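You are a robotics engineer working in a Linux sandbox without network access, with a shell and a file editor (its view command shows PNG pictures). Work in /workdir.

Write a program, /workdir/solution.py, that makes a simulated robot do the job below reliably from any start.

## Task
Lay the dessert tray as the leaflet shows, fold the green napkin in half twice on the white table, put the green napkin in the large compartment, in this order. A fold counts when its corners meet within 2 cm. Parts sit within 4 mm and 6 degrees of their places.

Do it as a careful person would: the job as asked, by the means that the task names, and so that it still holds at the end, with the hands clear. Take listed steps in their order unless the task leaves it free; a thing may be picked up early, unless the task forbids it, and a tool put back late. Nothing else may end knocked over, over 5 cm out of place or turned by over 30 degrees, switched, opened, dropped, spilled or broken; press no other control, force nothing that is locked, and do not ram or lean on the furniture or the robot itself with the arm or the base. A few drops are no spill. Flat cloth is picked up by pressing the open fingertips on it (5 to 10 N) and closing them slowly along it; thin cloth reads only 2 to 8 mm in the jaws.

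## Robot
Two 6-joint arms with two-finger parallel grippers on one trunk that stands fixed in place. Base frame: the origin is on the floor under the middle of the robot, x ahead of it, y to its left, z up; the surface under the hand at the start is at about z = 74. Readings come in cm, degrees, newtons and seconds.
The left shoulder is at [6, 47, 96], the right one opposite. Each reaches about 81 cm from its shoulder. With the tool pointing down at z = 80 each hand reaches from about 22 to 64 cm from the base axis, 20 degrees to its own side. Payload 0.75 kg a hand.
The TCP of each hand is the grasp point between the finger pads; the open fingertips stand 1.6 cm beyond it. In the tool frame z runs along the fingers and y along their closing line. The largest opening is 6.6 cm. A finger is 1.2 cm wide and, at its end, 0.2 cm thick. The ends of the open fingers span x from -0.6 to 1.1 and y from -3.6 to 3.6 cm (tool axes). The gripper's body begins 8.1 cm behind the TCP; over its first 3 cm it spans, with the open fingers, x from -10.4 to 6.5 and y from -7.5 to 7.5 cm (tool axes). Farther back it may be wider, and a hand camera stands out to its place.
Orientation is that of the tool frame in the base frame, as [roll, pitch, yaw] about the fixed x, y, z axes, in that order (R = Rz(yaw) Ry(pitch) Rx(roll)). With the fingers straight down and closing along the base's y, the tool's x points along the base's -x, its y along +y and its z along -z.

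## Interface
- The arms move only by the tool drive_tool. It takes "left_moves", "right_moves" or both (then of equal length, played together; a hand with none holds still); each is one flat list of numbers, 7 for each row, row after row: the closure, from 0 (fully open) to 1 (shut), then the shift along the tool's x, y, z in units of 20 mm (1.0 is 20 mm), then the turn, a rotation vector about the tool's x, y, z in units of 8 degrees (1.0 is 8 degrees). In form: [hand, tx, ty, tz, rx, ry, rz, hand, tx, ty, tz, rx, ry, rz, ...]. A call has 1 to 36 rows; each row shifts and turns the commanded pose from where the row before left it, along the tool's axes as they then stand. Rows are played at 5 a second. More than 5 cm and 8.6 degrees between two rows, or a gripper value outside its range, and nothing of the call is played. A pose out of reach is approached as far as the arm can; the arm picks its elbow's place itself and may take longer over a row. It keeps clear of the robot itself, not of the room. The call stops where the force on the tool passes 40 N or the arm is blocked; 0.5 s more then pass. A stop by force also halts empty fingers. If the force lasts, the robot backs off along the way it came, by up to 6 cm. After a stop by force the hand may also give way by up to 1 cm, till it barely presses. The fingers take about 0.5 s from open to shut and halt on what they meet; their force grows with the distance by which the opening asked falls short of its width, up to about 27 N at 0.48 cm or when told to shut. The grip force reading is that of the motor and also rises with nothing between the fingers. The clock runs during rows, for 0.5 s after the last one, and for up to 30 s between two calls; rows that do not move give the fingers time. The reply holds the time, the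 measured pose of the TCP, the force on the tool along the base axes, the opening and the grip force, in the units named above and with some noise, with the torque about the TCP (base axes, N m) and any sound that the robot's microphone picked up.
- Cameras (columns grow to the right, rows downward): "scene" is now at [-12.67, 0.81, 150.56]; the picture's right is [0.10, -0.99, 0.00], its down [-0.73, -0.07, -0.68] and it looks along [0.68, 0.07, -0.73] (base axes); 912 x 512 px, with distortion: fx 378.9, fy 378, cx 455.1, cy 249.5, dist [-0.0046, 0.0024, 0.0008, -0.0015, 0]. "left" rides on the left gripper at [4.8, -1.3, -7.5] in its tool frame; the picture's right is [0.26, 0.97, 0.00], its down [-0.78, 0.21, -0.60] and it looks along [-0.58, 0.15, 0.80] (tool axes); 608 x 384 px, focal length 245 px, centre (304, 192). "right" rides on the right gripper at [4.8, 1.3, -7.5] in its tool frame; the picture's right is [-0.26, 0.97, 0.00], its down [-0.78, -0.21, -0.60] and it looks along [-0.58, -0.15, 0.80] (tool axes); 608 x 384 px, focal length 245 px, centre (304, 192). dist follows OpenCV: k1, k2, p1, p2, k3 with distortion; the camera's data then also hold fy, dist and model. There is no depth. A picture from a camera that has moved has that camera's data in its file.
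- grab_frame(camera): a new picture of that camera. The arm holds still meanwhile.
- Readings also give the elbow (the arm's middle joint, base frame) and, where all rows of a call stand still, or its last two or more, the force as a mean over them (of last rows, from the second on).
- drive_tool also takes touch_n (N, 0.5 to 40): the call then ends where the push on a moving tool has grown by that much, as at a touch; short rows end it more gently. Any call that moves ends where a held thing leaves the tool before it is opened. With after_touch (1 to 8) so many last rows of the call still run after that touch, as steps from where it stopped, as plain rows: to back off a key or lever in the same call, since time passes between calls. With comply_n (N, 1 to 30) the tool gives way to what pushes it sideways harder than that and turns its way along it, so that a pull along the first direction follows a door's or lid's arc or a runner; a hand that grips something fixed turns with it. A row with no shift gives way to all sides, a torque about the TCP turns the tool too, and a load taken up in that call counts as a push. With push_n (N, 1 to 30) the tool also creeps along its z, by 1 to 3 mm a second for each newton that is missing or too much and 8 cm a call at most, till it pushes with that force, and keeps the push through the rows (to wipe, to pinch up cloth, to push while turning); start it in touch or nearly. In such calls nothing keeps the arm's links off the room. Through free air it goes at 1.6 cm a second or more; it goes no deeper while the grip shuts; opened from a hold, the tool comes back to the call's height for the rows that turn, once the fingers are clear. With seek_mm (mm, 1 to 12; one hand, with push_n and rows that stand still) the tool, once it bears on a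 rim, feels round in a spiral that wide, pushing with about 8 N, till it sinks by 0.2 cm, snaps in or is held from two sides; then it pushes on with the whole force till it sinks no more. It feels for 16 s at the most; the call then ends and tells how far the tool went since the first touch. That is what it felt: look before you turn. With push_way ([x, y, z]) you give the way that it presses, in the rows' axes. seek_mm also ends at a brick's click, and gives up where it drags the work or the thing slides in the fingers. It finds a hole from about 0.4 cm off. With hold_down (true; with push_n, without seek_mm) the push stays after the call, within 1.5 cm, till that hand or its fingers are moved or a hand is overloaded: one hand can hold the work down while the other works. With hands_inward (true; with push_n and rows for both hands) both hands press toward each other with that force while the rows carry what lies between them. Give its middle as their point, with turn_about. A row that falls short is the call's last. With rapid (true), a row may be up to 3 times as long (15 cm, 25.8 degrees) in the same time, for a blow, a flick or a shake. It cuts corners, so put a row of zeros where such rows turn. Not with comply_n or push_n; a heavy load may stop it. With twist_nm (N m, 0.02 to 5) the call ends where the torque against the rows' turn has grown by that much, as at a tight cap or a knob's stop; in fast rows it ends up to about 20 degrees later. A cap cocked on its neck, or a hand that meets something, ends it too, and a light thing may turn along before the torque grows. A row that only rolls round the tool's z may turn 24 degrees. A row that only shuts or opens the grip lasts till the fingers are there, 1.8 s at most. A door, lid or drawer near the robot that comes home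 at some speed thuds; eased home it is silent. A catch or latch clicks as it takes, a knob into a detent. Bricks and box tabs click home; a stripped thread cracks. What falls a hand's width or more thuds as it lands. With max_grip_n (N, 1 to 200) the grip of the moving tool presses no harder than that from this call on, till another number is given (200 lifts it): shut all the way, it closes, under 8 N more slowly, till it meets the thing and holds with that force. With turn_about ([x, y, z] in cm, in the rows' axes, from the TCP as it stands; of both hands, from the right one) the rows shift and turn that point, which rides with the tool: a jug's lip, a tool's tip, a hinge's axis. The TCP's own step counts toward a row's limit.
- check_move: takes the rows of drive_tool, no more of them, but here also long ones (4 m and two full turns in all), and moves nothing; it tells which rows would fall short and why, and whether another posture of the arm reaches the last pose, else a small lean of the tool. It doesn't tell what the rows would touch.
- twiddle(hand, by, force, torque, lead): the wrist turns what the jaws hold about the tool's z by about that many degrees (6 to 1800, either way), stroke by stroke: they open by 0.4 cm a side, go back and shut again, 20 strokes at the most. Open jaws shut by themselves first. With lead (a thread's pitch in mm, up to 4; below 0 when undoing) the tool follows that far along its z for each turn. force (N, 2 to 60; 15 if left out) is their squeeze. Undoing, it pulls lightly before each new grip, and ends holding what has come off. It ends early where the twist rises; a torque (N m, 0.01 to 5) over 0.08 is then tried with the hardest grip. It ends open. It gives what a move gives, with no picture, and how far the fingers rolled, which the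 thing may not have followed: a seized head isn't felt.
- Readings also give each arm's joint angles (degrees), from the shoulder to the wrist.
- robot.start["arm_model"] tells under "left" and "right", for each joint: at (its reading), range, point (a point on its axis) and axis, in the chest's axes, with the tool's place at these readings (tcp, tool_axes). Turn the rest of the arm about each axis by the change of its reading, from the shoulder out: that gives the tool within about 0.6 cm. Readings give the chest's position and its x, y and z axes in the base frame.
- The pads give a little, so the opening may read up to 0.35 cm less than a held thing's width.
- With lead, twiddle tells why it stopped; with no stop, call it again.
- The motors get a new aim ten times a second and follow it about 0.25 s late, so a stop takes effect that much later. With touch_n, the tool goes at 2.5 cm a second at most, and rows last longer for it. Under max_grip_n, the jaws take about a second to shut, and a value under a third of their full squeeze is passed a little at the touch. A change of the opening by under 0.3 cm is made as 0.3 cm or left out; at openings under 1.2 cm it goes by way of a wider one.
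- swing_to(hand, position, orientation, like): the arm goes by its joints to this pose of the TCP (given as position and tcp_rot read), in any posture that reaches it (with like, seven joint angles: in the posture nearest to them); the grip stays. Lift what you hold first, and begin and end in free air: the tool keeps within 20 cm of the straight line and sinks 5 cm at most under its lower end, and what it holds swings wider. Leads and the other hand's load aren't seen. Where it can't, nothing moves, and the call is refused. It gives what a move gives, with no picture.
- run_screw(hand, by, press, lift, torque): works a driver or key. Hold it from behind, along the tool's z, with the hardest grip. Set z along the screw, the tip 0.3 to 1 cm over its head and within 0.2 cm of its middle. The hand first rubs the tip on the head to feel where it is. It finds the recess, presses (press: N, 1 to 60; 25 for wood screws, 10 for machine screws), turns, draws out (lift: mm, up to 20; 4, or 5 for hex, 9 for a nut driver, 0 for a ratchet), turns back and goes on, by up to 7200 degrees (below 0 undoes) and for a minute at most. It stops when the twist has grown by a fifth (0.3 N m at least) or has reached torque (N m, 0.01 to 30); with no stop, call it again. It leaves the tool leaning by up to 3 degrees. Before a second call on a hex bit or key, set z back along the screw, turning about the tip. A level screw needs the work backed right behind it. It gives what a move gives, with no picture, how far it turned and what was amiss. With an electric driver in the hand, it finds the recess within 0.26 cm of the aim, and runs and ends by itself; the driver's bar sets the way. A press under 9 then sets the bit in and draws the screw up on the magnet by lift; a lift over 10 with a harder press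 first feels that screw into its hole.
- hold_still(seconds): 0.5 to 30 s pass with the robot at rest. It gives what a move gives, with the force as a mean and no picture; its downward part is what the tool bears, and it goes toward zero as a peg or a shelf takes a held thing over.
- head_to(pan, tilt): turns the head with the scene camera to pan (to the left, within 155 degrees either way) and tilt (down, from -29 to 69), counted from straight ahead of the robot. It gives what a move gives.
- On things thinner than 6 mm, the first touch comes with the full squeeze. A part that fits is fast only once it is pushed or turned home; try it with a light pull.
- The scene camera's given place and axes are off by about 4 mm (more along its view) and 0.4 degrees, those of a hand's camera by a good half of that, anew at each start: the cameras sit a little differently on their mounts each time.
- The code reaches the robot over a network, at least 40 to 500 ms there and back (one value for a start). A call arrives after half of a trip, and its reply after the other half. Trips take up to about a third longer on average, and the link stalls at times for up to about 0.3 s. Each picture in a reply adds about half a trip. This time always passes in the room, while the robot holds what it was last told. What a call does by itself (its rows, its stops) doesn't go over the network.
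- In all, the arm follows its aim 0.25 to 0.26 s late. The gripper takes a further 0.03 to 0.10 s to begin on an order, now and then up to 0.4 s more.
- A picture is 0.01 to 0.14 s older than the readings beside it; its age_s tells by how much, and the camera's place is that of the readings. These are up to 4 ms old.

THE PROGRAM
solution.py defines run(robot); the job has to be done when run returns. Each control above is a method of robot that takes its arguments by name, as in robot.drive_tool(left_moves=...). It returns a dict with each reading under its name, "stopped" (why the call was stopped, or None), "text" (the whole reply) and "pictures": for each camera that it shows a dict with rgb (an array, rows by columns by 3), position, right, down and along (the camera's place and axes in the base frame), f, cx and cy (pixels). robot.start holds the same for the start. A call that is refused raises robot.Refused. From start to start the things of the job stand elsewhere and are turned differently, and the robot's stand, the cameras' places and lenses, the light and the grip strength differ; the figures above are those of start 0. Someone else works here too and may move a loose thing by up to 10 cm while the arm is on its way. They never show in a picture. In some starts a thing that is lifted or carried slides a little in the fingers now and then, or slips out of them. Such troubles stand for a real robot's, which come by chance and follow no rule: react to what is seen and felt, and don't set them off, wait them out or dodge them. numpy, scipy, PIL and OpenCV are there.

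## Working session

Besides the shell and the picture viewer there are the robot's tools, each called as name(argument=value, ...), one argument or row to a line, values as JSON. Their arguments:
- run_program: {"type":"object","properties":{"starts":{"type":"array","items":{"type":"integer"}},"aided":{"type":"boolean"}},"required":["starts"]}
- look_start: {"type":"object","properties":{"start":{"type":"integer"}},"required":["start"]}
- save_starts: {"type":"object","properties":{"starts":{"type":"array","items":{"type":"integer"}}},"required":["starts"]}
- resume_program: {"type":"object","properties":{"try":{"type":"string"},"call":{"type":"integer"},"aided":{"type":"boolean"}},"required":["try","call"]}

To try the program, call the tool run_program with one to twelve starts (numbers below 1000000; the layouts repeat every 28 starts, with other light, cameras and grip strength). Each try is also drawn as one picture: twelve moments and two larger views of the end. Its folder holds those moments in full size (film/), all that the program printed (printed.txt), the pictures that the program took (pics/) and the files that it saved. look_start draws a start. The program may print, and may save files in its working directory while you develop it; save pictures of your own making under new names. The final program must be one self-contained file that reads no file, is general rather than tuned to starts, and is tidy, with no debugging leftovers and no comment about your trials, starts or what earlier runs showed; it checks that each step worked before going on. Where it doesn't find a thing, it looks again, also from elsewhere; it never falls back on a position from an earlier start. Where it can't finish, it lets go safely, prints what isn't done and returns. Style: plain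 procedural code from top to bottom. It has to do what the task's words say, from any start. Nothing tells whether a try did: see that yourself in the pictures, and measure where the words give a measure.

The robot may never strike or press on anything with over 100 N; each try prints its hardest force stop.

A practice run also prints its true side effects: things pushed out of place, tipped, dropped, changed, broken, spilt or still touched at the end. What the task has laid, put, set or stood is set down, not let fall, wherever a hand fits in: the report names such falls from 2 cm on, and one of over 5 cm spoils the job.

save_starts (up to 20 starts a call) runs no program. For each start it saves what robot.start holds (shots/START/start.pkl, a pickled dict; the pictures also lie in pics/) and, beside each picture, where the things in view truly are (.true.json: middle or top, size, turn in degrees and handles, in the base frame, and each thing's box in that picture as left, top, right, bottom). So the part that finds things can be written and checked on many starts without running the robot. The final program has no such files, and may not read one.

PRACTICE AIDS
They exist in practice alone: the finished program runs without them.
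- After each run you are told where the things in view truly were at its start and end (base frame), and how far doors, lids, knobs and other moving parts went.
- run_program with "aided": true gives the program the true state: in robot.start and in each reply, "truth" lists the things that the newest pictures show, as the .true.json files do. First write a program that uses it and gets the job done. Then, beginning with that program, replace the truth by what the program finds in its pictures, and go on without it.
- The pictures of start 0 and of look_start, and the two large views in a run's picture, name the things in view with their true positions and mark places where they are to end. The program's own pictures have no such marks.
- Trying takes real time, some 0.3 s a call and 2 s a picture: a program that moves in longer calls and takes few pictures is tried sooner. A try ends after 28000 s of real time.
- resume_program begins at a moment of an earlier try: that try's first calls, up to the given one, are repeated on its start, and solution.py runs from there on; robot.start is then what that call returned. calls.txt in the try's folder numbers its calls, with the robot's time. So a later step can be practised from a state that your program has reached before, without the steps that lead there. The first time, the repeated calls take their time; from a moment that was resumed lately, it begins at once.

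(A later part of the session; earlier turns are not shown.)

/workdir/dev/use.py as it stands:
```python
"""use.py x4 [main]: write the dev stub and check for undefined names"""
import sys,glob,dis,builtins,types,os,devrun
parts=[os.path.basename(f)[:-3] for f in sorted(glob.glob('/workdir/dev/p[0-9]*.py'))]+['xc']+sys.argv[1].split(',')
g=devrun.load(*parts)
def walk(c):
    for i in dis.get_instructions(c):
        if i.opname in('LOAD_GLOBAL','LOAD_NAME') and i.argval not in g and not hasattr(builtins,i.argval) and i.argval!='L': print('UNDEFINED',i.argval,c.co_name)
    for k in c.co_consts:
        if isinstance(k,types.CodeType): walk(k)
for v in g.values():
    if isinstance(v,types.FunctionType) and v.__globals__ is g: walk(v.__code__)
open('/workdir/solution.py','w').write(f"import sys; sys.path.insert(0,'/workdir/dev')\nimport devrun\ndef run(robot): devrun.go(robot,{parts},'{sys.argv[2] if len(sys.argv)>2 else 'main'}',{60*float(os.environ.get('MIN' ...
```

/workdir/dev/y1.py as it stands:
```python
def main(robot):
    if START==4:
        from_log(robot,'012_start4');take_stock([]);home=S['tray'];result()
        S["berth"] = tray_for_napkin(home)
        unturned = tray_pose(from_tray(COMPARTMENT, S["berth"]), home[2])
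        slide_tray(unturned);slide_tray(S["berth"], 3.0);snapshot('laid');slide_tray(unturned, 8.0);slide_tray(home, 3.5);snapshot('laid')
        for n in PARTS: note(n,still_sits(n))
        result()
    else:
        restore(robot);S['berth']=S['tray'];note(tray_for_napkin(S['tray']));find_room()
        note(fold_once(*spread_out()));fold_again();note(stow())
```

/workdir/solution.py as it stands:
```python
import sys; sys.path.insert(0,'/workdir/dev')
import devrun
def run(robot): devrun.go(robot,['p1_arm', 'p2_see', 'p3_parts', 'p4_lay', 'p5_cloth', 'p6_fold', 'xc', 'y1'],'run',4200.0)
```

View /workdir/dev/a.png

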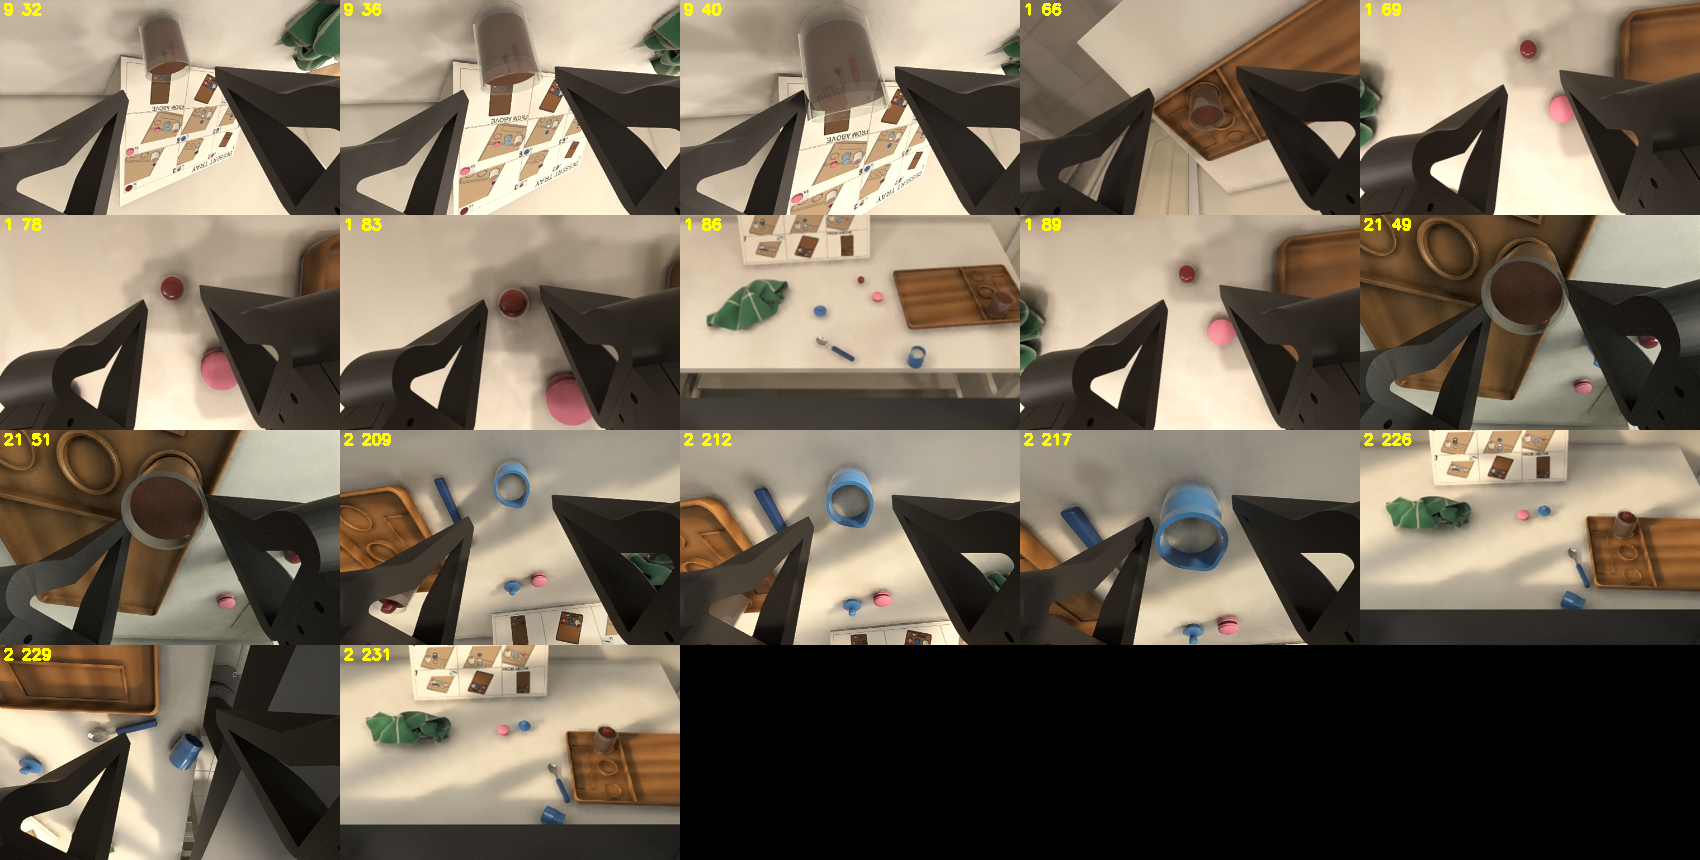

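```bash
cd /workdir/dev; ls -la; wc -l p*.py xc.py y1.py use.py
```

```text
total 590644
drwxr-xr-x 6 agent agent      4096 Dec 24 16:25 .
drwxr-xr-x 7 agent agent      4096 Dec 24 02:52 ..
drwxr-xr-x 2 agent agent      4096 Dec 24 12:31 __pycache__
-rw-r--r-- 1 agent agent   1631986 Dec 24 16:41 a.png
-rw-r--r-- 1 agent agent   2528479 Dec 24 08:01 b.png
drwxr-xr-x 2 agent agent      4096 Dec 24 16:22 bak
-rw-r--r-- 1 agent agent    652618 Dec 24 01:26 c.png
drwxr-xr-x 2 agent agent      4096 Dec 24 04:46 cal
-rw-r--r-- 1 agent agent     47173 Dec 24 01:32 cal.pkl
-rw-r--r-- 1 agent agent      6688 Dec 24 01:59 cal6.pkl
-rw-r--r-- 1 agent agent   1676230 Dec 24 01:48 cal7.pkl
drwxr-xr-x 2 agent agent      4096 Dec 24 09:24 ck
-rw-r--r-- 1 agent agent       199 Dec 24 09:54 cl.py
-rw-r--r-- 1 agent agent      1332 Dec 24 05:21 cv.py
-rw-r--r-- 1 agent agent      2320 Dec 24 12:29 devrun.py
-rw-r--r-- 1 agent agent       869 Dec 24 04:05 e.py
-rw-r--r-- 1 agent agent      7001 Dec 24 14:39 e1.py
-rw-r--r-- 1 agent agent      1016 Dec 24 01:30 fit0.py
-rw-r--r-- 1 agent agent      5272 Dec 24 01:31 fit1.py
-rw-r--r-- 1 agent agent      1495 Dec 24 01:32 fit2.py
-rw-r--r-- 1 agent agent       630 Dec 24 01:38 fit3.py
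-rw-r--r-- 1 agent agent      1498 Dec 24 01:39 fit4.py
-rw-r--r-- 1 agent agent      1510 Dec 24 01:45 fit5.py
-rw-r--r-- 1 agent agent      1495 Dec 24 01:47 fit6.py
-rw-r--r-- 1 agent agent       788 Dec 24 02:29 fr.py
-rw-r--r-- 1 agent agent       576 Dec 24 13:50 gv.py
-rw-r--r-- 1 agent agent       850 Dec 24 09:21 last.py
-rw-r--r-- 1 agent agent      1459 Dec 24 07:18 lay28.py
-rw-r--r-- 1 agent agent       652 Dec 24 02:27 lg.py
-rw-r--r-- 1 agent agent       594 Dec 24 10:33 lg2.py
-rw-r--r-- 1 agent agent      3070 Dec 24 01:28 lib0.py
-rw-r--r-- 1 agent agent   2142613 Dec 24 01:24 m0.png
-rw-r--r-- 1 agent agent   2258915 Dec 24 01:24 m1.png
-rw-r--r-- 1 agent agent   2261973 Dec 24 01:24 m2.png
-rw-r--r-- 1 agent agent   2269990 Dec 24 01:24 m3.png
-rw-r--r-- 1 agent agent       476 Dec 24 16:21 mk_sits.py
-rw-r--r-- 1 agent agent      1751 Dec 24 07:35 mock.py
-rw-r--r-- 1 agent agent       320 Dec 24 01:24 mont.py
-rw-r--r-- 1 agent agent       555 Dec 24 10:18 off.py
-rw-r--r-- 1 agent agent     10885 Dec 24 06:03 old5a.txt
-rw-r--r-- 1 agent agent     15773 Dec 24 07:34 old5b.txt
-rw-r--r-- 1 agent agent     10949 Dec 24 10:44 p1_arm.py
-rw-r--r-- 1 agent agent     12680 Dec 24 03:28 p2_see.py
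-rw-r--r-- 1 agent agent     18426 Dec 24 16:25 p3_parts.py
-rw-r--r-- 1 agent agent     29510 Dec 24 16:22 p4_lay.py
-rw-r--r-- 1 agent agent     17086 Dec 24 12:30 p5_cloth.py
-rw-r--r-- 1 agent agent     18992 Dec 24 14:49 p6_fold.py
-rw-r--r-- 1 agent agent       663 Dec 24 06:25 pv.py
-rw-r--r-- 1 agent agent         0 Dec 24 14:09 queue.txt
-rw-r--r-- 1 agent agent       284 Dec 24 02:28 rep.py
-rwxr-xr-x 1 agent agent       343 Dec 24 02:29 res.sh
-rw-r--r-- 1 agent agent       536 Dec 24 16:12 sh.py
-rw-r--r-- 1 agent agent 134706629 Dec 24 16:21 sits.pkl
-rw-r--r-- 1 agent agent      1110 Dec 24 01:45 sr.py
-rw-r--r-- 1 agent agent       800 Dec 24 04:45 sv.py
-rw-r--r-- 1 agent agent       715 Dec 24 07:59 sv2.py
-rw-r--r-- 1 agent agent       855 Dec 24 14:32 t1.py
-rw-r--r-- 1 agent agent      1086 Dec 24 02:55 t10.py
-rw-r--r-- 1 agent agent      1056 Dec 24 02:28 t11.py
-rw-r--r-- 1 agent agent       593 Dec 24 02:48 t12.py
-rw-r--r-- 1 agent agent      1168 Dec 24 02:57 t13.py
-rw-r--r-- 1 agent agent      1117 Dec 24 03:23 t14.py
-rw-r--r-- 1 agent agent      1401 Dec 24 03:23 t15.py
-rw-r--r-- 1 agent agent       519 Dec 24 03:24 t16.py
-rw-r--r-- 1 agent agent      1076 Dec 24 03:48 t17.py
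-rw-r--r-- 1 agent agent      1145 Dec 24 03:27 t18.py
-rw-r--r-- 1 agent agent      1153 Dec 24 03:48 t19.py
-rw-r--r-- 1 agent agent       931 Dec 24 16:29 t2.py
-rw-r--r-- 1 agent agent       776 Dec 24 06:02 t20.py
-rw-r--r-- 1 agent agent       428 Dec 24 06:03 t21.py
-rw-r--r-- 1 agent agent       284 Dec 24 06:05 t22.py
-rw-r--r-- 1 agent agent       317 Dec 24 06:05 t23.py
-rw-r--r-- 1 agent agent       575 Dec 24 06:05 t24.py
-rw-r--r-- 1 agent agent       352 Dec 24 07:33 t25.py
-rw-r--r-- 1 agent agent      1184 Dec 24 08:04 t26.py
-rw-r--r-- 1 agent agent      1083 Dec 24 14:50 t3.py
-rw-r--r-- 1 agent agent      1189 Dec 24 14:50 t4.py
-rw-r--r-- 1 agent agent      1210 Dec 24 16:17 t5.py
-rw-r--r-- 1 agent agent      1139 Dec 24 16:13 t6.py
-rw-r--r-- 1 agent agent      1531 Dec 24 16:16 t7.py
-rw-r--r-- 1 agent agent      1754 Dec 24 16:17 t8.py
-rw-r--r-- 1 agent agent      2212 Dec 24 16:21 t9.py
-rw-r--r-- 1 agent agent      1229 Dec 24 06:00 top.py
-rw-r--r-- 1 agent agent       246 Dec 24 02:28 tr.py
-rw-r--r-- 1 agent agent       879 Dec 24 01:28 truth.py
-rw-r--r-- 1 agent agent       898 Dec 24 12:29 use.py
-rw-r--r-- 1 agent agent       590 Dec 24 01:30 util.py
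-rw-r--r-- 1 agent agent       886 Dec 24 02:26 v.py
-rw-r--r-- 1 agent agent 454042775 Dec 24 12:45 wb.pkl
-rw-r--r-- 1 agent agent       657 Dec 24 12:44 wb0.py
-rw-r--r-- 1 agent agent       371 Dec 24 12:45 wb1.py
-rw-r--r-- 1 agent agent      1346 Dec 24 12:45 wb2.py
-rw-r--r-- 1 agent agent       771 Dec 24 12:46 wb3.py
-rw-r--r-- 1 agent agent      2603 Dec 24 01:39 x1.py
-rw-r--r-- 1 agent agent      2249 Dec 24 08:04 x10.py
-rw-r--r-- 1 agent agent      1487 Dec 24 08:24 x11.py
-rw-r--r-- 1 agent agent      2289 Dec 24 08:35 x12.py
-rw-r--r-- 1 agent agent       883 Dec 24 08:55 x13.py
-rw-r--r-- 1 agent agent      3172 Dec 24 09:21 x14.py
-rw-r--r-- 1 agent agent      1930 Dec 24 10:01 x15.py
-rw-r--r-- 1 agent agent      1800 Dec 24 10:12 x16.py
-rw-r--r-- 1 agent agent       595 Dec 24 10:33 x17.py
-rw-r--r-- 1 agent agent       753 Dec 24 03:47 x2.py
-rw-r--r-- 1 agent agent       783 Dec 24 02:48 x3.py
-rw-r--r-- 1 agent agent      3943 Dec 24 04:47 x4.py
-rw-r--r-- 1 agent agent      2546 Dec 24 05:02 x5.py
-rw-r--r-- 1 agent agent      3064 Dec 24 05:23 x6.py
-rw-r--r-- 1 agent agent      1383 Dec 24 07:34 x7.py
-rw-r--r-- 1 agent agent      5052 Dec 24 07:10 x8.py
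-rw-r--r-- 1 agent agent      3306 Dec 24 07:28 x9.py
-rw-r--r-- 1 agent agent      4015 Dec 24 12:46 xc.py
-rw-r--r-- 1 agent agent       593 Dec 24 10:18 y1.py
-rw-r--r-- 1 agent agent      1707 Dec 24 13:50 y2.py
-rw-r--r-- 1 agent agent      2166 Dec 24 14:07 y3.py
-rw-r--r-- 1 agent agent       242 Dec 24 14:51 y4.py
-rw-r--r-- 1 agent agent       716 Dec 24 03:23 zj.py
-rw-r--r-- 1 agent agent       697 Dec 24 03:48 zm.py
   267 p1_arm.py
   263 p2_see.py
   339 p3_parts.py
   607 p4_lay.py
   334 p5_cloth.py
   383 p6_fold.py
    13 pv.py
    62 xc.py
    11 y1.py
    12 use.py
  2291 total
```

```bash
cd /workdir/dev; cat p4_lay.py
```

```text
# ---------------------------------------------------------------- room for the hands

def disc(radius):
    return cv2.getStructuringElement(cv2.MORPH_ELLIPSE, (2 * int(round(radius / CELL)) + 1,) * 2)


def on_map(layer, points):
    cells = np.clip(np.round((points[..., :2] - MAP_ORIGIN) / CELL), 0, np.array(MAP_XY.shape[:2]) - 1).astype(int)
    return layer[cells[..., 0], cells[..., 1]]


def spine(name, pose):
    """The points round which a part's radius sweeps its footprint."""
    return pose[0] + np.outer(np.arange(-5, 6) if name == SPOON else [0], pose[1][:, 0])


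def relief(without=None):
    """A map of how high things stand."""
    local = in_tray(np.dstack([MAP_XY, MAP_XY[..., 0]]))[..., :2]
    inside = (TRAY_HALF - abs(local)).min(-1)
    top = np.where((inside > 0.9) & (abs(local[..., 1] + 3.8) > 0.4), TRAY_FLOOR, 2.0) * (inside > 0)
    for name, pose in S["parts"].items():
        for point in spine(name, pose) if name != without else []:
            covered = norm(MAP_XY - point[:2]) < PARTS[name]["radius"]
            top[covered] = np.maximum(top[covered], point[2] + PARTS[name]["height"] - TABLE)
            if name == GLASS:
                top[norm(MAP_XY - point[:2]) < 2.55] -= 1.05
    if without != NAPKIN:
        top = np.maximum(top, np.minimum(1.5 * CELL * ndimage.distance_transform_edt(S["napkin"]), 6))
    local = (MAP_XY - S["leaflet"][:2]) @ rot_z(S["leaflet"][2])[:2, :2]
    top = np.maximum(top, np.clip(1.9 * (local[..., 0] + 1.5), 0, 27) * (abs(local[..., 1]) < 22))
    return np.float32(TABLE + np.where(MAP_XY[..., 0] < 19, 10, top))


def hand_points(opening):
    """Points on the fingers, the camera and the gripper's body (tool frame); the fingertips come first."""
    points = []
    for back in (0, 1, 2, 3, 4.5, 6, 8):
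        thick, broad = min(0.2 + 0.43 * back, 2.3), min(0.5 + 0.28 * back, 2.4)
        points += [(0.25 + x, s * (opening / 2 + y), TIP - back)
                   for x in (-broad, 0, broad) for y in (0, thick) for s in (-1, 1)]
    points += [(x, y, -7.2) for x in (3.5, 6.5) for y in (-3, 0, 3)]
    points += [(x, y, -8.1) for x in (-3, 0, 3) for y in np.linspace(-7.5, 7.5, 7)]
    points += [(x, y, z) for x in (-10.4, -7, 4) for y in (-3, 0, 3) for z in (-8.1, -12, -16)]
    return np.array(points)


def within_reach(hand, p, R):
    """The pose, drawn back as far as the arm's length and the leaflet demand."""
    for _ in range(40):
        body = p + hand_points(OPENING) @ R.T
        if inverse(hand, p, R)[2] < 42:
            p = p - 0.5 * unit(at(p - 20 * R[:, 2] - shoulder(hand), 0))
        elif (before_leaflet(body) + 0.5 * np.minimum(body[:, 2] - TABLE, 30)).min() < 2.5:
            p = p - [0.5, 0, 0]
        else:
            break
    return p, R


def travel(goals, over=TABLE + 12, alone=True):
    """Take empty hands to their poses above all that stands on the table; the other hand makes way."""
    park(*[hand for hand in SIDE if alone and hand not in goals])
    routes = {}
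    for hand, (p, R) in goals.items():
        p0, R0 = tcp(hand)
        height = over if norm(p - p0) > 2 or norm(turn_of(R0.T @ R)) > 10 else 0
        routes[hand] = [within_reach(hand, at(q, max(q[2], height)), Q) if height else (q, Q)
                        for q, Q in [(p0, R0)] + way(hand, p, R)] + [(p, R)]
    for _ in range(3):
        if not move(routes, step=3.5, rest=1) or all(norm(tcp(hand)[0] - goals[hand][0]) < 1.5 for hand in goals):
            return
        routes = {hand: way(hand, *routes[hand][-2]) + routes[hand][-1:] for hand in routes}
    raise Unfinished("an arm is blocked")


# ---------------------------------------------------------------- looking round

def napkin_mask(pic):
    mask = ndimage.binary_closing((pic["green"] > 0.1) & (pic["fingers"] == 0), iterations=3)
    labels, count = ndimage.label(mask)
    if count == 0:
        return mask
    return ndimage.binary_fill_holes(labels == 1 + np.bincount(labels.ravel())[1:].argmax())


def turn_head(pan):
    if S.get("pan") != pan:
        S["pan"], S["reply"] = pan, S["robot"].head_to(pan=pan, tilt=50)


def overview(pan=0.0):
    """A scene picture with both hands out of the way."""
    park(*SIDE)
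    turn_head(pan)
    return look("scene")


def move_tray(tray):
    """Note the tray's new place, to which what stands on it has gone along."""
    for name, (p, R) in S["parts"].items():
        if on_tray(p):
            S["parts"][name] = from_tray(in_tray(p), tray), rot_z(tray[2] - S["tray"][2]) @ R
    S["tray"] = tray


def take_stock(names, pan=0.0):
    """Find the tray, the napkin and these parts anew with the scene camera; returns the parts that were seen."""
    pic = overview(pan)
    tray, leaflet = find_tray(pic), find_leaflet(pic)
    if tray is not None and norm(from_tray(TRAY_POINTS, tray) - from_tray(TRAY_POINTS)).max() > 1:
        move_tray(tray)
    if leaflet is not None:
        S["leaflet"] = leaflet
    S["napkin"] = from_above(pic, napkin_mask(pic), TABLE + 0.5) > 0.5
    found = find_parts(pic, names)
    S["parts"].update(found)
    S["spout seen"] = False
    return found


def viewpoint(hand, target, R, distance):
    """The TCP's place from which the hand's camera sees the target just above the fingertips."""
    return target - R @ (S["mount"][hand][0] + distance * np.array([-0.4, 0.11 * SIDE[hand], 0.91]))


def survey():
    """Find the tray, calibrate the robot on views of it, and find the other things."""
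    for pan in (0.0, -15.0, -30.0, 15.0):
        pics = [overview(pan)]
        S["tray"], S["leaflet"] = find_tray(pics[0]), find_leaflet(pics[0])
        if S["tray"] is not None and S["leaflet"] is not None:
            break
    else:
        raise Unfinished("the tray or the leaflet is nowhere to be seen")
    middle = from_tray([0, -6, 1])
    views, out = [], bearing("right", middle)
    for roll, lean, distance in ((140, 0, 26), (70, 15, 26), (0, 0, 30), (0, 25, 28), (-70, 0, 26), (-140, 20, 26)):
        turns = [tool_axes(out + roll, lean + more, out) for more in (0, 15, 30)]
        views.append(("right", [(viewpoint("right", middle, R, distance), R) for R in turns]))
    for place, lean, roll in (((45, 30, 100), 30, 0), ((36, 3, 92), 0, 0), ((42, -3, 92), 35, 0),
                              ((40, -2, 96), 35, 50), ((32, -8, 96), 35, -50), ((32, -8, 96), 40, -110)):
        toward = heading(middle - place)
        views.append(("left", [(np.array(place, float), tool_axes(toward + roll, lean, toward))]))
    for hand, poses in views:
        for p, R in [pose for pose in poses if ease(hand, *pose) > 2][:1]:
            travel({hand: within_reach(hand, p, R)})
            pics.append(look(hand))
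    calibrate(pics)
    S["napkin"] = from_above(pics[0], napkin_mask(pics[0]), TABLE + 0.5) > 0.5


# ---------------------------------------------------------------- choosing grasps

TURNS = np.arange(0, 360, 15)                   # of the hand about the upright, counted from the part's heading
LEANS = (-40, -30, -20, -10, 0, 10, 20, 30, 40, 45, 50, 55, 60)
ROLLS = (0, -8, 8, -16, 16, -24, 24)            # of the spoon about its handle, to reach farther
MARGINS = ((0.0, 1000), (0.5, 6), (1.0, 2), (2.0, 0.7))     # what it costs to pass a thing closer than that


def rolled(pose, roll):
    """The pose tipped onto the edge of the spoon's handle."""
    edge = np.array([0, -0.5 * np.sign(roll), 0])
    return pose[0] + pose[1] @ (edge - rot_x(roll) @ edge), pose[1] @ rot_x(roll)


def grasp_pose(name, pose, lean, turn):
    R = pose[1] @ tool_axes(turn, lean)
    return pose[0] + pose[1] @ PARTS[name]["hold"] - R @ [0.3, 0, TIP - PARTS[name]["bite"]], R


def jaw_gap(name, in_place):
    """How far the jaws open round the part; among its neighbours on the tray there is less room."""
    return min(PARTS[name]["wide"] + (0.8 if in_place else 1.8), OPENING)


def grasp_costs(name, pose, reliefs, in_place=False):
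    """How awkward each grasp of the part is, by hand, lean, turn and roll; 1000 and more cannot be done."""
    points = hand_points(jaw_gap(name, in_place))
    back = TIP - points[:, 2]
    costs = np.full((2, len(LEANS), len(TURNS), len(ROLLS) if name == SPOON else 1), 1000.0)
    for i, j, r in np.ndindex(costs.shape[1:]):
        lean, turn = LEANS[i], TURNS[j]
        if name == SPOON and turn % 180:
            continue
        p, R = grasp_pose(name, rolled(pose, ROLLS[r]), lean, turn)
        body = p + points @ R.T
        cost = (lean / 25) ** 2 + 0.5 * (lean < 0) + (ROLLS[r] / 6) ** 2
        cost += in_place * (lean / (17 if lean > 0 and name not in (MACARON, SPOON) else 23)) ** 4
        cost += sum(price for (margin, price), top in zip(MARGINS, reliefs)
                    if (body[:, 2] + 0.3 - (margin + 0.6) * np.minimum(back / 8, 1) < on_map(top, body)).any())
        if name == JUG and abs(lean) < 40:
            cost += np.interp(abs(wrap(turn)), (0, 30, 45, 60, 120, 135, 180), (0, 0.2, 1, 1000, 1000, 4, 3))
        for k, hand in enumerate(SIDE):
            spare = ease(hand, p, R) if norm(p - shoulder(hand)) < 82 else -1
            if spare > 0:
                costs[k, i, j, r] = cost + 4 * np.exp(-spare / 10)
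    return costs


def free_spots(name):
    """Places on the table with room for the part, and a map of how much room there is."""
    room = CELL * ndimage.distance_transform_edt((relief(without=name) == TABLE) & (MAP_XY[..., 0] > S["edge"] + 1))
    spots = [at(spot, TABLE) for spot in MAP_XY[48:150:16, 200:380:16].reshape(-1, 2)
             if on_map(room, spot) > (7 if name == SPOON else PARTS[name]["radius"] + 2)]
    return sorted(spots, key=lambda spot: norm(spot[:2] - [32, -4])), room


def plan_move(name, target):
    """The hand, the grasp and where to set the part down: at the target, or where it can be taken better."""
    top, pose = relief(without=name), S["parts"][name]
    reliefs = [cv2.dilate(top, disc(margin)) for margin, _ in MARGINS]
    in_place = norm(pose[0] - target[0]) < 1.5

    def pair(take, put, goal):
        """The cheapest way from one of the grasps take to one of the grasps put, with the same hand and lean."""
        costs = take.min(3)[..., None] + put.min(3)[..., None, :]
        if name in (JUG, SPOON):
            costs = costs + 1000 * (1 - np.eye(len(TURNS)))
        k, i, j, end = np.unravel_index(costs.argmin(), costs.shape)
        goal = rolled((goal[0], goal[1] @ rot_z(TURNS[end] - TURNS[j])), ROLLS[put[k, i, end].argmin()])
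        return costs.min(), list(SIDE)[k], (LEANS[i], TURNS[j], ROLLS[take[k, i, j].argmin()]), goal

    take, put = grasp_costs(name, pose, reliefs, in_place), grasp_costs(name, target, reliefs, True)
    best = pair(take, put, target)
    spots, room = free_spots(name)
    for spot in [spot for spot in spots if norm(spot - pose[0]) > 2][:12] if best[0] > 5 else []:
        there = grasp_costs(name, standing(spot - at(PARTS[name]["hold"], 0)), reliefs)
        for shift, yaw in enumerate(TURNS if name in (JUG, SPOON) else [0]):
            stop, costs = standing(spot - at(rot_z(yaw) @ PARTS[name]["hold"], 0), yaw), np.roll(there, -shift, 2)
            (first, *plan), second = pair(take, costs, stop), pair(costs, put, target)[0]
            if first + second + 5 < best[0] and on_map(room, spine(name, stop)).min() > 2.5:
                best = (first + second + 5, *plan)
    note("cost", best[0])
    if best[0] >= 1000:
        raise Unfinished(f"no hand can bring the {name} to its place")
    return best[1:]


# ---------------------------------------------------------------- laying the tray

# Where the part is aimed (tool frame), try after try, till it sinks into its ring.
NUDGES = [(0, 0), (0.12, 0), (-0.12, 0), (0, 0.12), (0, -0.12)]


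def look_by_tray(hand):
    """A hand's picture whose viewpoint is taken from the tray in it; None if the tray is not where it was."""
    pic = look(hand)
    hidden = pic["fingers"].copy()
    for name, pose in S["parts"].items():
        wall = turned((PARTS[name]["radius"] + 0.1, 0), (PARTS[name]["radius"] + 0.1, PARTS[name]["height"]))
        pixels = project(pic, (spine(name, pose)[:, None] + wall @ pose[1].T).reshape(-1, 3))
        pixels = pixels[pixels[:, 0] > -1e4]
        if len(pixels):
            cv2.fillConvexPoly(hidden, cv2.convexHull(np.int32(pixels)), 1.0)
    tray, (place, axes), matches = fit_tray({**pic, "fingers": hidden}, S["tray"], (10, 6, 4, 3), (0.1, 0.25))
    expected = np.sum(sample(hidden, project(pic, from_tray(TRAY_POINTS[TRAY_KINDS > 0])), 1) == 0)
    place = (place - at(tray, TABLE)) @ rot_z(tray[2])
    note("matches", len(matches[0]), int(expected), from_tray(place) - pic["eye"][0])
    if len(matches[0]) < max(10, 0.4 * expected):
        return None
    if norm(from_tray(place) - pic["eye"][0]) > 0.35:
        move_tray(tray)
    pic["eye"] = from_tray(place), rot_z(S["tray"][2] - tray[2]) @ axes
    return pic


def tool_in(pic):
    """The tool's pose according to the picture's viewpoint."""
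    offset, turn = mount(pic["camera"], S["error"][pic["camera"]])
    R = pic["eye"][1] @ turn.T
    return pic["eye"][0] - R @ offset, R


def turn_by_spout(pic, pose):
    """The jug's pose with the heading that the picture shows, if it shows it."""
    turned_pose = find_spout(pic, pose)
    if turned_pose is None:
        return pose
    S["spout seen"] = True
    return fit_part([pic], JUG, turned_pose, [0.2, 0.2, 0, 0, 0, 10], (0.3, 0.15))[0]


def locate(pic, name):
    """Measure a standing part in a hand's picture, searching for it if it has gone; tells whether it is seen."""
    p, R = S["parts"][name]
    pose, fit = max((fit_part([pic], name, (at(p, level(name, p)), R), on_table(name), (1.0, 0.5, 0.3, 0.15)[first:])
                     for first in (0, 1, 2)), key=lambda result: result[1])
    if fit < 0.5:
        for found in find_parts(pic, [name]).values():
            found, better = fit_part([pic], name, found, on_table(name))
            if better > max(fit + 0.1, 0.5):
                pose, fit, S["spout seen"] = found, better, False
    note("locate", name, pose[0] - S["parts"][name][0], fit)
    if fit >= 0.35:
        S["parts"][name] = turn_by_spout(pic, pose) if name == JUG else pose
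    return fit >= 0.35


def grip(hand, squeeze):
    set_jaws([hand], 0, max_grip_n=squeeze)
    drive({hand: [[1, 0, 0, 0, 0, 0, 0]] * 2})


def withdraw(hand, distance=8.0):
    p, R = tcp(hand)
    move({hand: [(p + 1.2 * UP - 0.6 * R[:, 2], R), within_reach(hand, p + UP - distance * R[:, 2], R)]},
         step=1.5, rest=1)


def pick(name, hand, lean, turn, roll):
    """Take the part with this grasp; tells whether it is held."""
    part, planned = PARTS[name], S["parts"][name]
    p, R = grasp_pose(name, rolled(planned, roll), lean, turn)
    travel({hand: within_reach(hand, p - 9 * R[:, 2], R)})
    set_jaws([hand], jaw_gap(name, on_tray(p)))
    for back in (part["height"] - part["hold"][2] + part["bite"] + 1.2, 0.8, None):
        if not locate(look(hand), name):
            S["lost"] = True
        now = S["parts"][name]
        if S.get("lost") or norm(now[0] - planned[0]) > 1.2 or norm(turn_of(now[1].T @ planned[1])) > 12:
            withdraw(hand, 9 - (p - tcp(hand)[0]) @ R[:, 2])
            return False
        p, R = grasp_pose(name, rolled(now, roll), lean, turn)
        if back:
            move({hand: [(p - back * R[:, 2], R)]}, step=1.0, rest=1)
        settle(hand, p - (back if back and back > 1 else 0) * R[:, 2], within=0.12)
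    note("grasp off", (tcp(hand)[0] - p) @ R)
    grip(hand, part["squeeze"])
    note("width", width(hand))
    if abs(width(hand) - part["wide"] + 0.15) > 0.55:
        set_jaws([hand], jaw_gap(name, on_tray(p)))
        withdraw(hand)
        return False
    (p, R), now = tcp(hand), rolled(now, roll)
    held = R.T @ (now[0] - p), tool_axes(turn, lean).T if name == SPOON else R.T @ now[1]
    S["held"] = held[0] - [0, (held[0] + held[1] @ part["hold"])[1], 0], held[1]
    return True


def holds(hand, name):
    return width(hand) > 0.55 * PARTS[name]["wide"]


def watch_held(hand, name, by_tray):
    """Measure how the part sits in the fingers; returns the tool's pose as the picture gives it, or None."""
    p, R = tcp(hand)
    S["parts"][name] = p + R @ S["held"][0], R @ S["held"][1]
    pic = look_by_tray(hand) if by_tray else look(hand)
    if pic is None:
        return None
    p, R = tool_in(pic)
    if name == LID:                             # it has the jug's colour
        pic["fingers"] = np.maximum(pic["fingers"], cv2.dilate(silhouette(pic, JUG, S["parts"][JUG]), np.ones((5, 5))))
    pose, fit = fit_part([pic], name, (p + R @ S["held"][0], R @ S["held"][1]),
                         [0.3, 0.2, 0.1, 0, 1.0, 0], (0.8, 0.4, 0.2, 0.12), R)
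    if name == JUG:
        pose = turn_by_spout(pic, pose)
    note("held", R.T @ (pose[0] - p) - S["held"][0], turn_of(R.T @ pose[1] @ S["held"][1].T), fit)
    if fit > 0.3:
        S["held"] = R.T @ (pose[0] - p), R.T @ pose[1]
    return p, R


def carrying_pose(goal, above):
    """The tool's pose that holds the part so far above the goal."""
    R = goal[1] @ S["held"][1].T
    return goal[0] + above * UP - R @ S["held"][0], R


def carry(hand, name, goal):
    """Bring the held part over its goal, no higher than what stands in the way demands."""
    top, (p0, R0) = cv2.dilate(relief(without=name), disc(1.5)), tcp(hand)
    foot = spine(name, S["held"])[:, None] + turned((0, 0), (PARTS[name]["radius"], 0))[::3] @ S["held"][1].T
    points = np.vstack([hand_points(width(hand)), foot.reshape(-1, 3)])
    p1, R1 = carrying_pose(goal, 2.2)
    routes = []
    for detour in (0, -5, 5, -10, 10):
        aside = detour * unit(np.cross(p1 - p0, UP))
        route = [(p + aside * np.sin(np.pi * k / 24), R) for k, (p, R) in enumerate([(p0, R0)] + way(hand, p1, R1, 24))]
        heights = np.array([(on_map(top, p + points @ R.T) - points @ R[2]).max() + 1.6 for p, R in route])
        heights[[0, -1]] = np.maximum(heights[[0, -1]], [p0[2] + 1.6, p1[2]])
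        heights = np.minimum(ndimage.maximum_filter1d(heights, 7), TABLE + 18)
        route = [(at(p, z), R) for (p, R), z in zip(route, heights)]
        if detour == 0 or min(ease(hand, *pose) for pose in route) > 0:
            routes.append((heights.mean() + 0.1 * abs(detour), [within_reach(hand, *pose) for pose in route[::2]]))
    route = min(routes, key=lambda route: route[0])[1]
    for leg in (route[:1], route[1:7], route[7:], [(p1, R1)]):
        if holds(hand, name):
            move({hand: leg}, step=2.0 if len(leg) > 1 else 1.0, rest=1)


def lower(hand, name, goal, nudge):
    """Let the held part down on the goal, steered by the hand's camera; tells whether it got all the way down."""
    for above in (1.5, 0.8, -0.05):
        seen = holds(hand, name) and watch_held(hand, name, on_tray(goal[0]))
        if not seen and (above > 1 or not holds(hand, name)):
            S["lost"] = True
            return False
        p0, R0 = tcp(hand)
        p, R = seen or (p0, R0)
        aim = p0 + R0 @ R.T @ (goal[0] - p) + R0 @ at(nudge, 0), R0 @ R.T @ goal[1]
        note("put", p + R @ S["held"][0] - goal[0], turn_of(R @ S["held"][1] @ goal[1].T))
        if above > 1:
            follow({hand: [carrying_pose(aim, above)]}, rest=1, spread=4)
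        elif above > 0:
            settle(hand, aim[0] + above * UP, -UP, S["held"][0], within=0.07, press=1.4)
        else:
            short = settle(hand, aim[0] + above * UP, -UP, S["held"][0], within=0.12)
    note("down", short)
    return short < 0.3


def put(name, hand, goal):
    """Set the held part down at the goal or, if it will not sink in there, on the table; tells which."""
    carry(hand, name, goal)
    for nudge in NUDGES:
        there = lower(hand, name, goal, nudge) or not on_tray(goal[0])
        if there or S.get("lost"):
            break
        move({hand: [(tcp(hand)[0] + 2.2 * UP, tcp(hand)[1])]}, step=1.0, rest=1)
    if not there and holds(hand, name):
        spots = [standing(spot, heading(goal[1][:, 0]) + bearing(hand, spot) - bearing(hand, goal[0]))
                 for spot in free_spots(name)[0][:12]]
        goal = max(spots, key=lambda spot: ease(hand, *carrying_pose(spot, 0)))
        note("ASIDE")
        carry(hand, name, goal)
        lower(hand, name, goal, NUDGES[0])
    if not holds(hand, name):
        note("DROPPED")
        S["lost"] = True
    S["parts"][name], S["held"] = standing(goal[0], heading(goal[1][:, 0])), None
    set_jaws([hand], jaw_gap(name, on_tray(goal[0])))
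    withdraw(hand)
    return there and not S.get("lost")


def place_of(name):
    """The pose that the leaflet gives the part, on the tray or on the part under it."""
    part = PARTS[name]
    foot = from_tray(part["place"]) if part["on"] == TRAY else S["parts"][part["on"]][0]
    if name == CHERRY:                          # the glass has some play in its ring
        foot = (foot + from_tray(PARTS[GLASS]["place"])) / 2
    return standing(at(foot, level(name, foot)), S["tray"][2])


def side_view(hands, name, away_from):
    """A hand and its pose from which its camera sees the part aslant, unhidden and from another side."""
    target, top = S["parts"][name][0] + PARTS[name]["height"] * UP, cv2.dilate(relief(without=name), disc(1.5))
    views = []
    for hand, yaw, lean in itertools.product(hands, TURNS, (0, 15, 30)):
        R, ray = tool_axes(yaw, lean), tool_axes(yaw, 42)[:, 2]
        p = target - 21 * ray - R @ (S["mount"][hand][0] * [1, 0, 1])
        p[2] = max(p[2], TABLE + 11)
        sight, body = np.linspace(target - 7 * ray, target - 20 * ray, 14), p + hand_points(OPENING) @ R.T
        if ease(hand, p, R) > 0 and (body[:, 2] > on_map(top, body)).all():
            hidden = (sight[:, 2] - 2 < on_map(top, sight)).any()
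            cost = 100 * hidden + abs(abs(wrap(yaw - away_from)) - 90) + 200 / (ease(hand, p, R) + 5)
            views.append((cost, hand, (p, R)))
    return min(views, key=lambda view: view[0])[1:] if views else (hands[0], tcp(hands[0]))


def sits_right(name, hand, leeway=1.0):
    """Look from two sides whether the part that the hand has just left sits level in its place."""
    set_jaws([hand], OPENING)
    first = look_by_tray(hand)
    if first is None or not locate(first, name):
        S["lost"] = True
        return False
    travel({hand: side_view([hand], name, heading(-tcp(hand)[1][:, 0]))[1]})
    pics = [pic for pic in (first, look_by_tray(hand)) if pic]
    (p, R), fit = fit_part(pics, name, S["parts"][name], [0.5, 0.5, 0.05, 0, 0.5, 5] if name == SPOON else [0.5, 0.5, 0.4, 8, 8, 5 * (name == JUG)],
                           (0.6, 0.3, 0.2, 0.15), S["parts"][name][1])
    foot, axes = place_of(name)
    top = np.multiply(PARTS[name]["hold"], UP)
    off, tilt = p + R @ top - top - foot, np.degrees(np.arccos(min(R[2, 2], 1)))
    yaw = heading(R[:, 0])
    S["parts"][name] = standing(foot + at(off, 0), yaw)
    note("sits", name, off, "tilt", tilt, "yaw", wrap(yaw - S["tray"][2]), "fit", fit, len(pics))
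    return (norm(off[:2]) < leeway * (0.24 if name == CHERRY else 0.28)
            and (name in (CHERRY, SPOON) or off[2] < leeway * 0.35 and tilt < leeway * 6.5)
            and (name not in (JUG, SPOON) or abs(wrap(yaw - S["tray"][2])) < leeway * 3.5))


def lay(name, waiting):
    """Bring one part to its place, by way of a free spot on the table if one grasp cannot do it."""
    allowance, S["spout seen"] = np.zeros(3), False
    for attempt in range(12):
        if S.pop("lost", False) or name not in S["parts"]:
            take_stock(waiting)
        if name not in S["parts"]:
            continue
        if name == JUG and not S["spout seen"]:
            hand, pose = side_view(list(SIDE), JUG, 90 + 50 * attempt)
            set_jaws([hand], OPENING)
            travel({hand: pose})
            S["lost"] = not locate(look(hand), JUG)
            continue
        foot, axes = place_of(name)
        hand, grasp, goal = plan_move(name, (foot + allowance, axes))
        note("PLAN", name, hand, np.array(grasp), goal[0])
        if pick(name, hand, *grasp) and put(name, hand, goal) and on_tray(goal[0]):
            if sits_right(name, hand):
                return
            if name in (CHERRY, MACARON, SPOON):    # nothing centres these, so aim off against the error seen
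                allowance = np.clip(allowance + 0.6 * (place_of(name)[0] - S["parts"][name][0]), -0.3, 0.3)
    raise Unfinished(f"the {name} is not in its place")


def still_sits(name):
    """Tells whether a part that was laid earlier is still in its place."""
    for side in (0, 60):
        travel({"right": side_view(["right"], name, side)[1]})
        if sits_right(name, "right", 1.6):
            return True
        if S.pop("lost", False):
            take_stock([name])
    return False


# ---------------------------------------------------------------- sliding the tray

HANDLES = np.array([(0, -18.1, 0.9), (0, 18.1, 0.9), (10.9, 3, 0.9), (-10.9, 3, 0.9)])      # on the rim
GYRATION = 11.5                                 # the tray's weight rests about this far from its middle


def tray_pose(middle, yaw):
    """The tray's place and heading when the middle of its large compartment is there."""
    return np.r_[middle[:2] - (rot_z(yaw) @ COMPARTMENT)[:2], yaw]


def drawn(handle, goal):
    """The places that the tray passes while this point of its rim, about which it is free to turn, goes to the goal."""
    start, turn = from_tray(COMPARTMENT), wrap(goal[2] - S["tray"][2])
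    trays = [S["tray"]]
    for t in np.linspace(0, 1, 41)[1:]:
        place = from_tray(handle, tray_pose(start + t * (from_tray(COMPARTMENT, goal) - start), S["tray"][2] + t * turn))
        lever = rot_z(trays[-1][2]) @ handle
        yaw = trays[-1][2] + np.degrees(cross(lever, place - from_tray(handle, trays[-1])) / (lever @ lever + GYRATION ** 2))
        trays.append(at(place - rot_z(yaw) @ handle, yaw))
    return trays[::4]


def plan_slide(goal):
    """The right hand's poses along the stroke that brings the tray nearest to the goal."""
    top, plans = cv2.dilate(relief(without=NAPKIN), disc(0.5)), []
    for handle in HANDLES:
        trays = drawn(handle, goal)
        miss = norm(from_tray(HANDLES, trays[-1]) - from_tray(HANDLES, goal)).mean()
        for side, lean in itertools.product((0, 180), (0, 15, -15, 30, -30, 42)):
            axes = [tool_axes(tray[2] + side + 90 * (handle[0] != 0), lean) for tray in trays]
            poses = [(from_tray(handle, tray) - R @ TIPS + 0.47 * abs(R[2, 0]) * UP, R) for tray, R in zip(trays, axes)]
            spare, body = min(ease("right", *pose) for pose in poses), poses[0][0] + hand_points(2.8)[24:] @ axes[0].T
            blocked = spare < 0 or (body[:, 2] < on_map(top, body)).any()
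            plans.append((miss + (lean / 30) ** 2 + 2 * np.exp(-spare / 10) + 1000 * blocked, poses))
    cost, poses = min(plans, key=lambda plan: plan[0])
    note("stroke", cost, in_tray(poses[0][0]))
    if cost >= 1000:
        raise Unfinished("the tray cannot be taken by its rim")
    return poses


def slide_tray(goal, within=2.0, degrees=10):
    """Take the tray by its rim and slide it along the table till it is that near to the goal."""
    for _ in range(7):
        note("TRAY", S["tray"], "goal", goal)
        if norm(goal[:2] - S["tray"][:2]) < within and abs(wrap(goal[2] - S["tray"][2])) < degrees:
            return
        (p, R), *route = plan_slide(goal)
        before = from_tray(HANDLES)
        travel({"right": within_reach("right", p + 7 * UP, R)})
        set_jaws(["right"], 2.8)
        if look_by_tray("right") is not None and norm(from_tray(HANDLES) - before).max() < 0.8:
            move({"right": [(p + 1.2 * UP, R)]}, step=1.0, rest=1)
            if settle("right", p, -UP, within=0.2) < 0.45:
                grip("right", 14)
            if 0.2 < width("right") < 2:
                move({"right": route}, step=0.25, rest=1)       # slowly, or the cherry rolls
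            set_jaws(["right"], 2.8, max_grip_n=200)
            withdraw("right")
        take_stock([])
    raise Unfinished("the tray could not be slid to where it is needed")


def tray_for_laying():
    """Where the tray has to be, and can be, for an upright hand to reach all its places."""
    out = max(np.array([(1, 0, 0), (-1, 0, 0), (0, 1, 0), (0, -1, 0)]), key=lambda out: out @ in_tray(shoulder("right")))
    others = np.vstack([spine(name, pose) for name, pose in S["parts"].items()] + [UP])
    places = np.array([np.add(part["place"], part["hold"]) for part in PARTS.values() if part["on"] == TRAY])
    for pull in range(13):
        farthest = norm((from_tray(places + pull * out) - shoulder("right"))[:, :2]).max()
        ahead = abs(in_tray(others) - (pull + 3) * out)[:, :2] < TRAY_HALF + 1.5
        if farthest < (57 if pull else 61) or ahead.all(1).any():
            break
    return at(from_tray(pull * out), S["tray"][2])


def tray_for_napkin(home):
    """The place nearest to its own where the tray has its large compartment open to the left and in reach."""
    (x, y, _), yaw = from_tray(COMPARTMENT, home), home[2]
    if abs(wrap(yaw)) > 135:
        yaw = -92.0
    elif abs(wrap(yaw, 90)) > 20:
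        yaw -= wrap(yaw, 90)
    near = max(49, S["edge"] + 25) if wrap(yaw) < -45 else 45
    far = min(58, 40 + before_leaflet(np.linspace([50, -22], [50, 0])).min())
    return tray_pose(np.array([np.clip(x, near, max(near, far)), min(y, -29.0)]), yaw)
```

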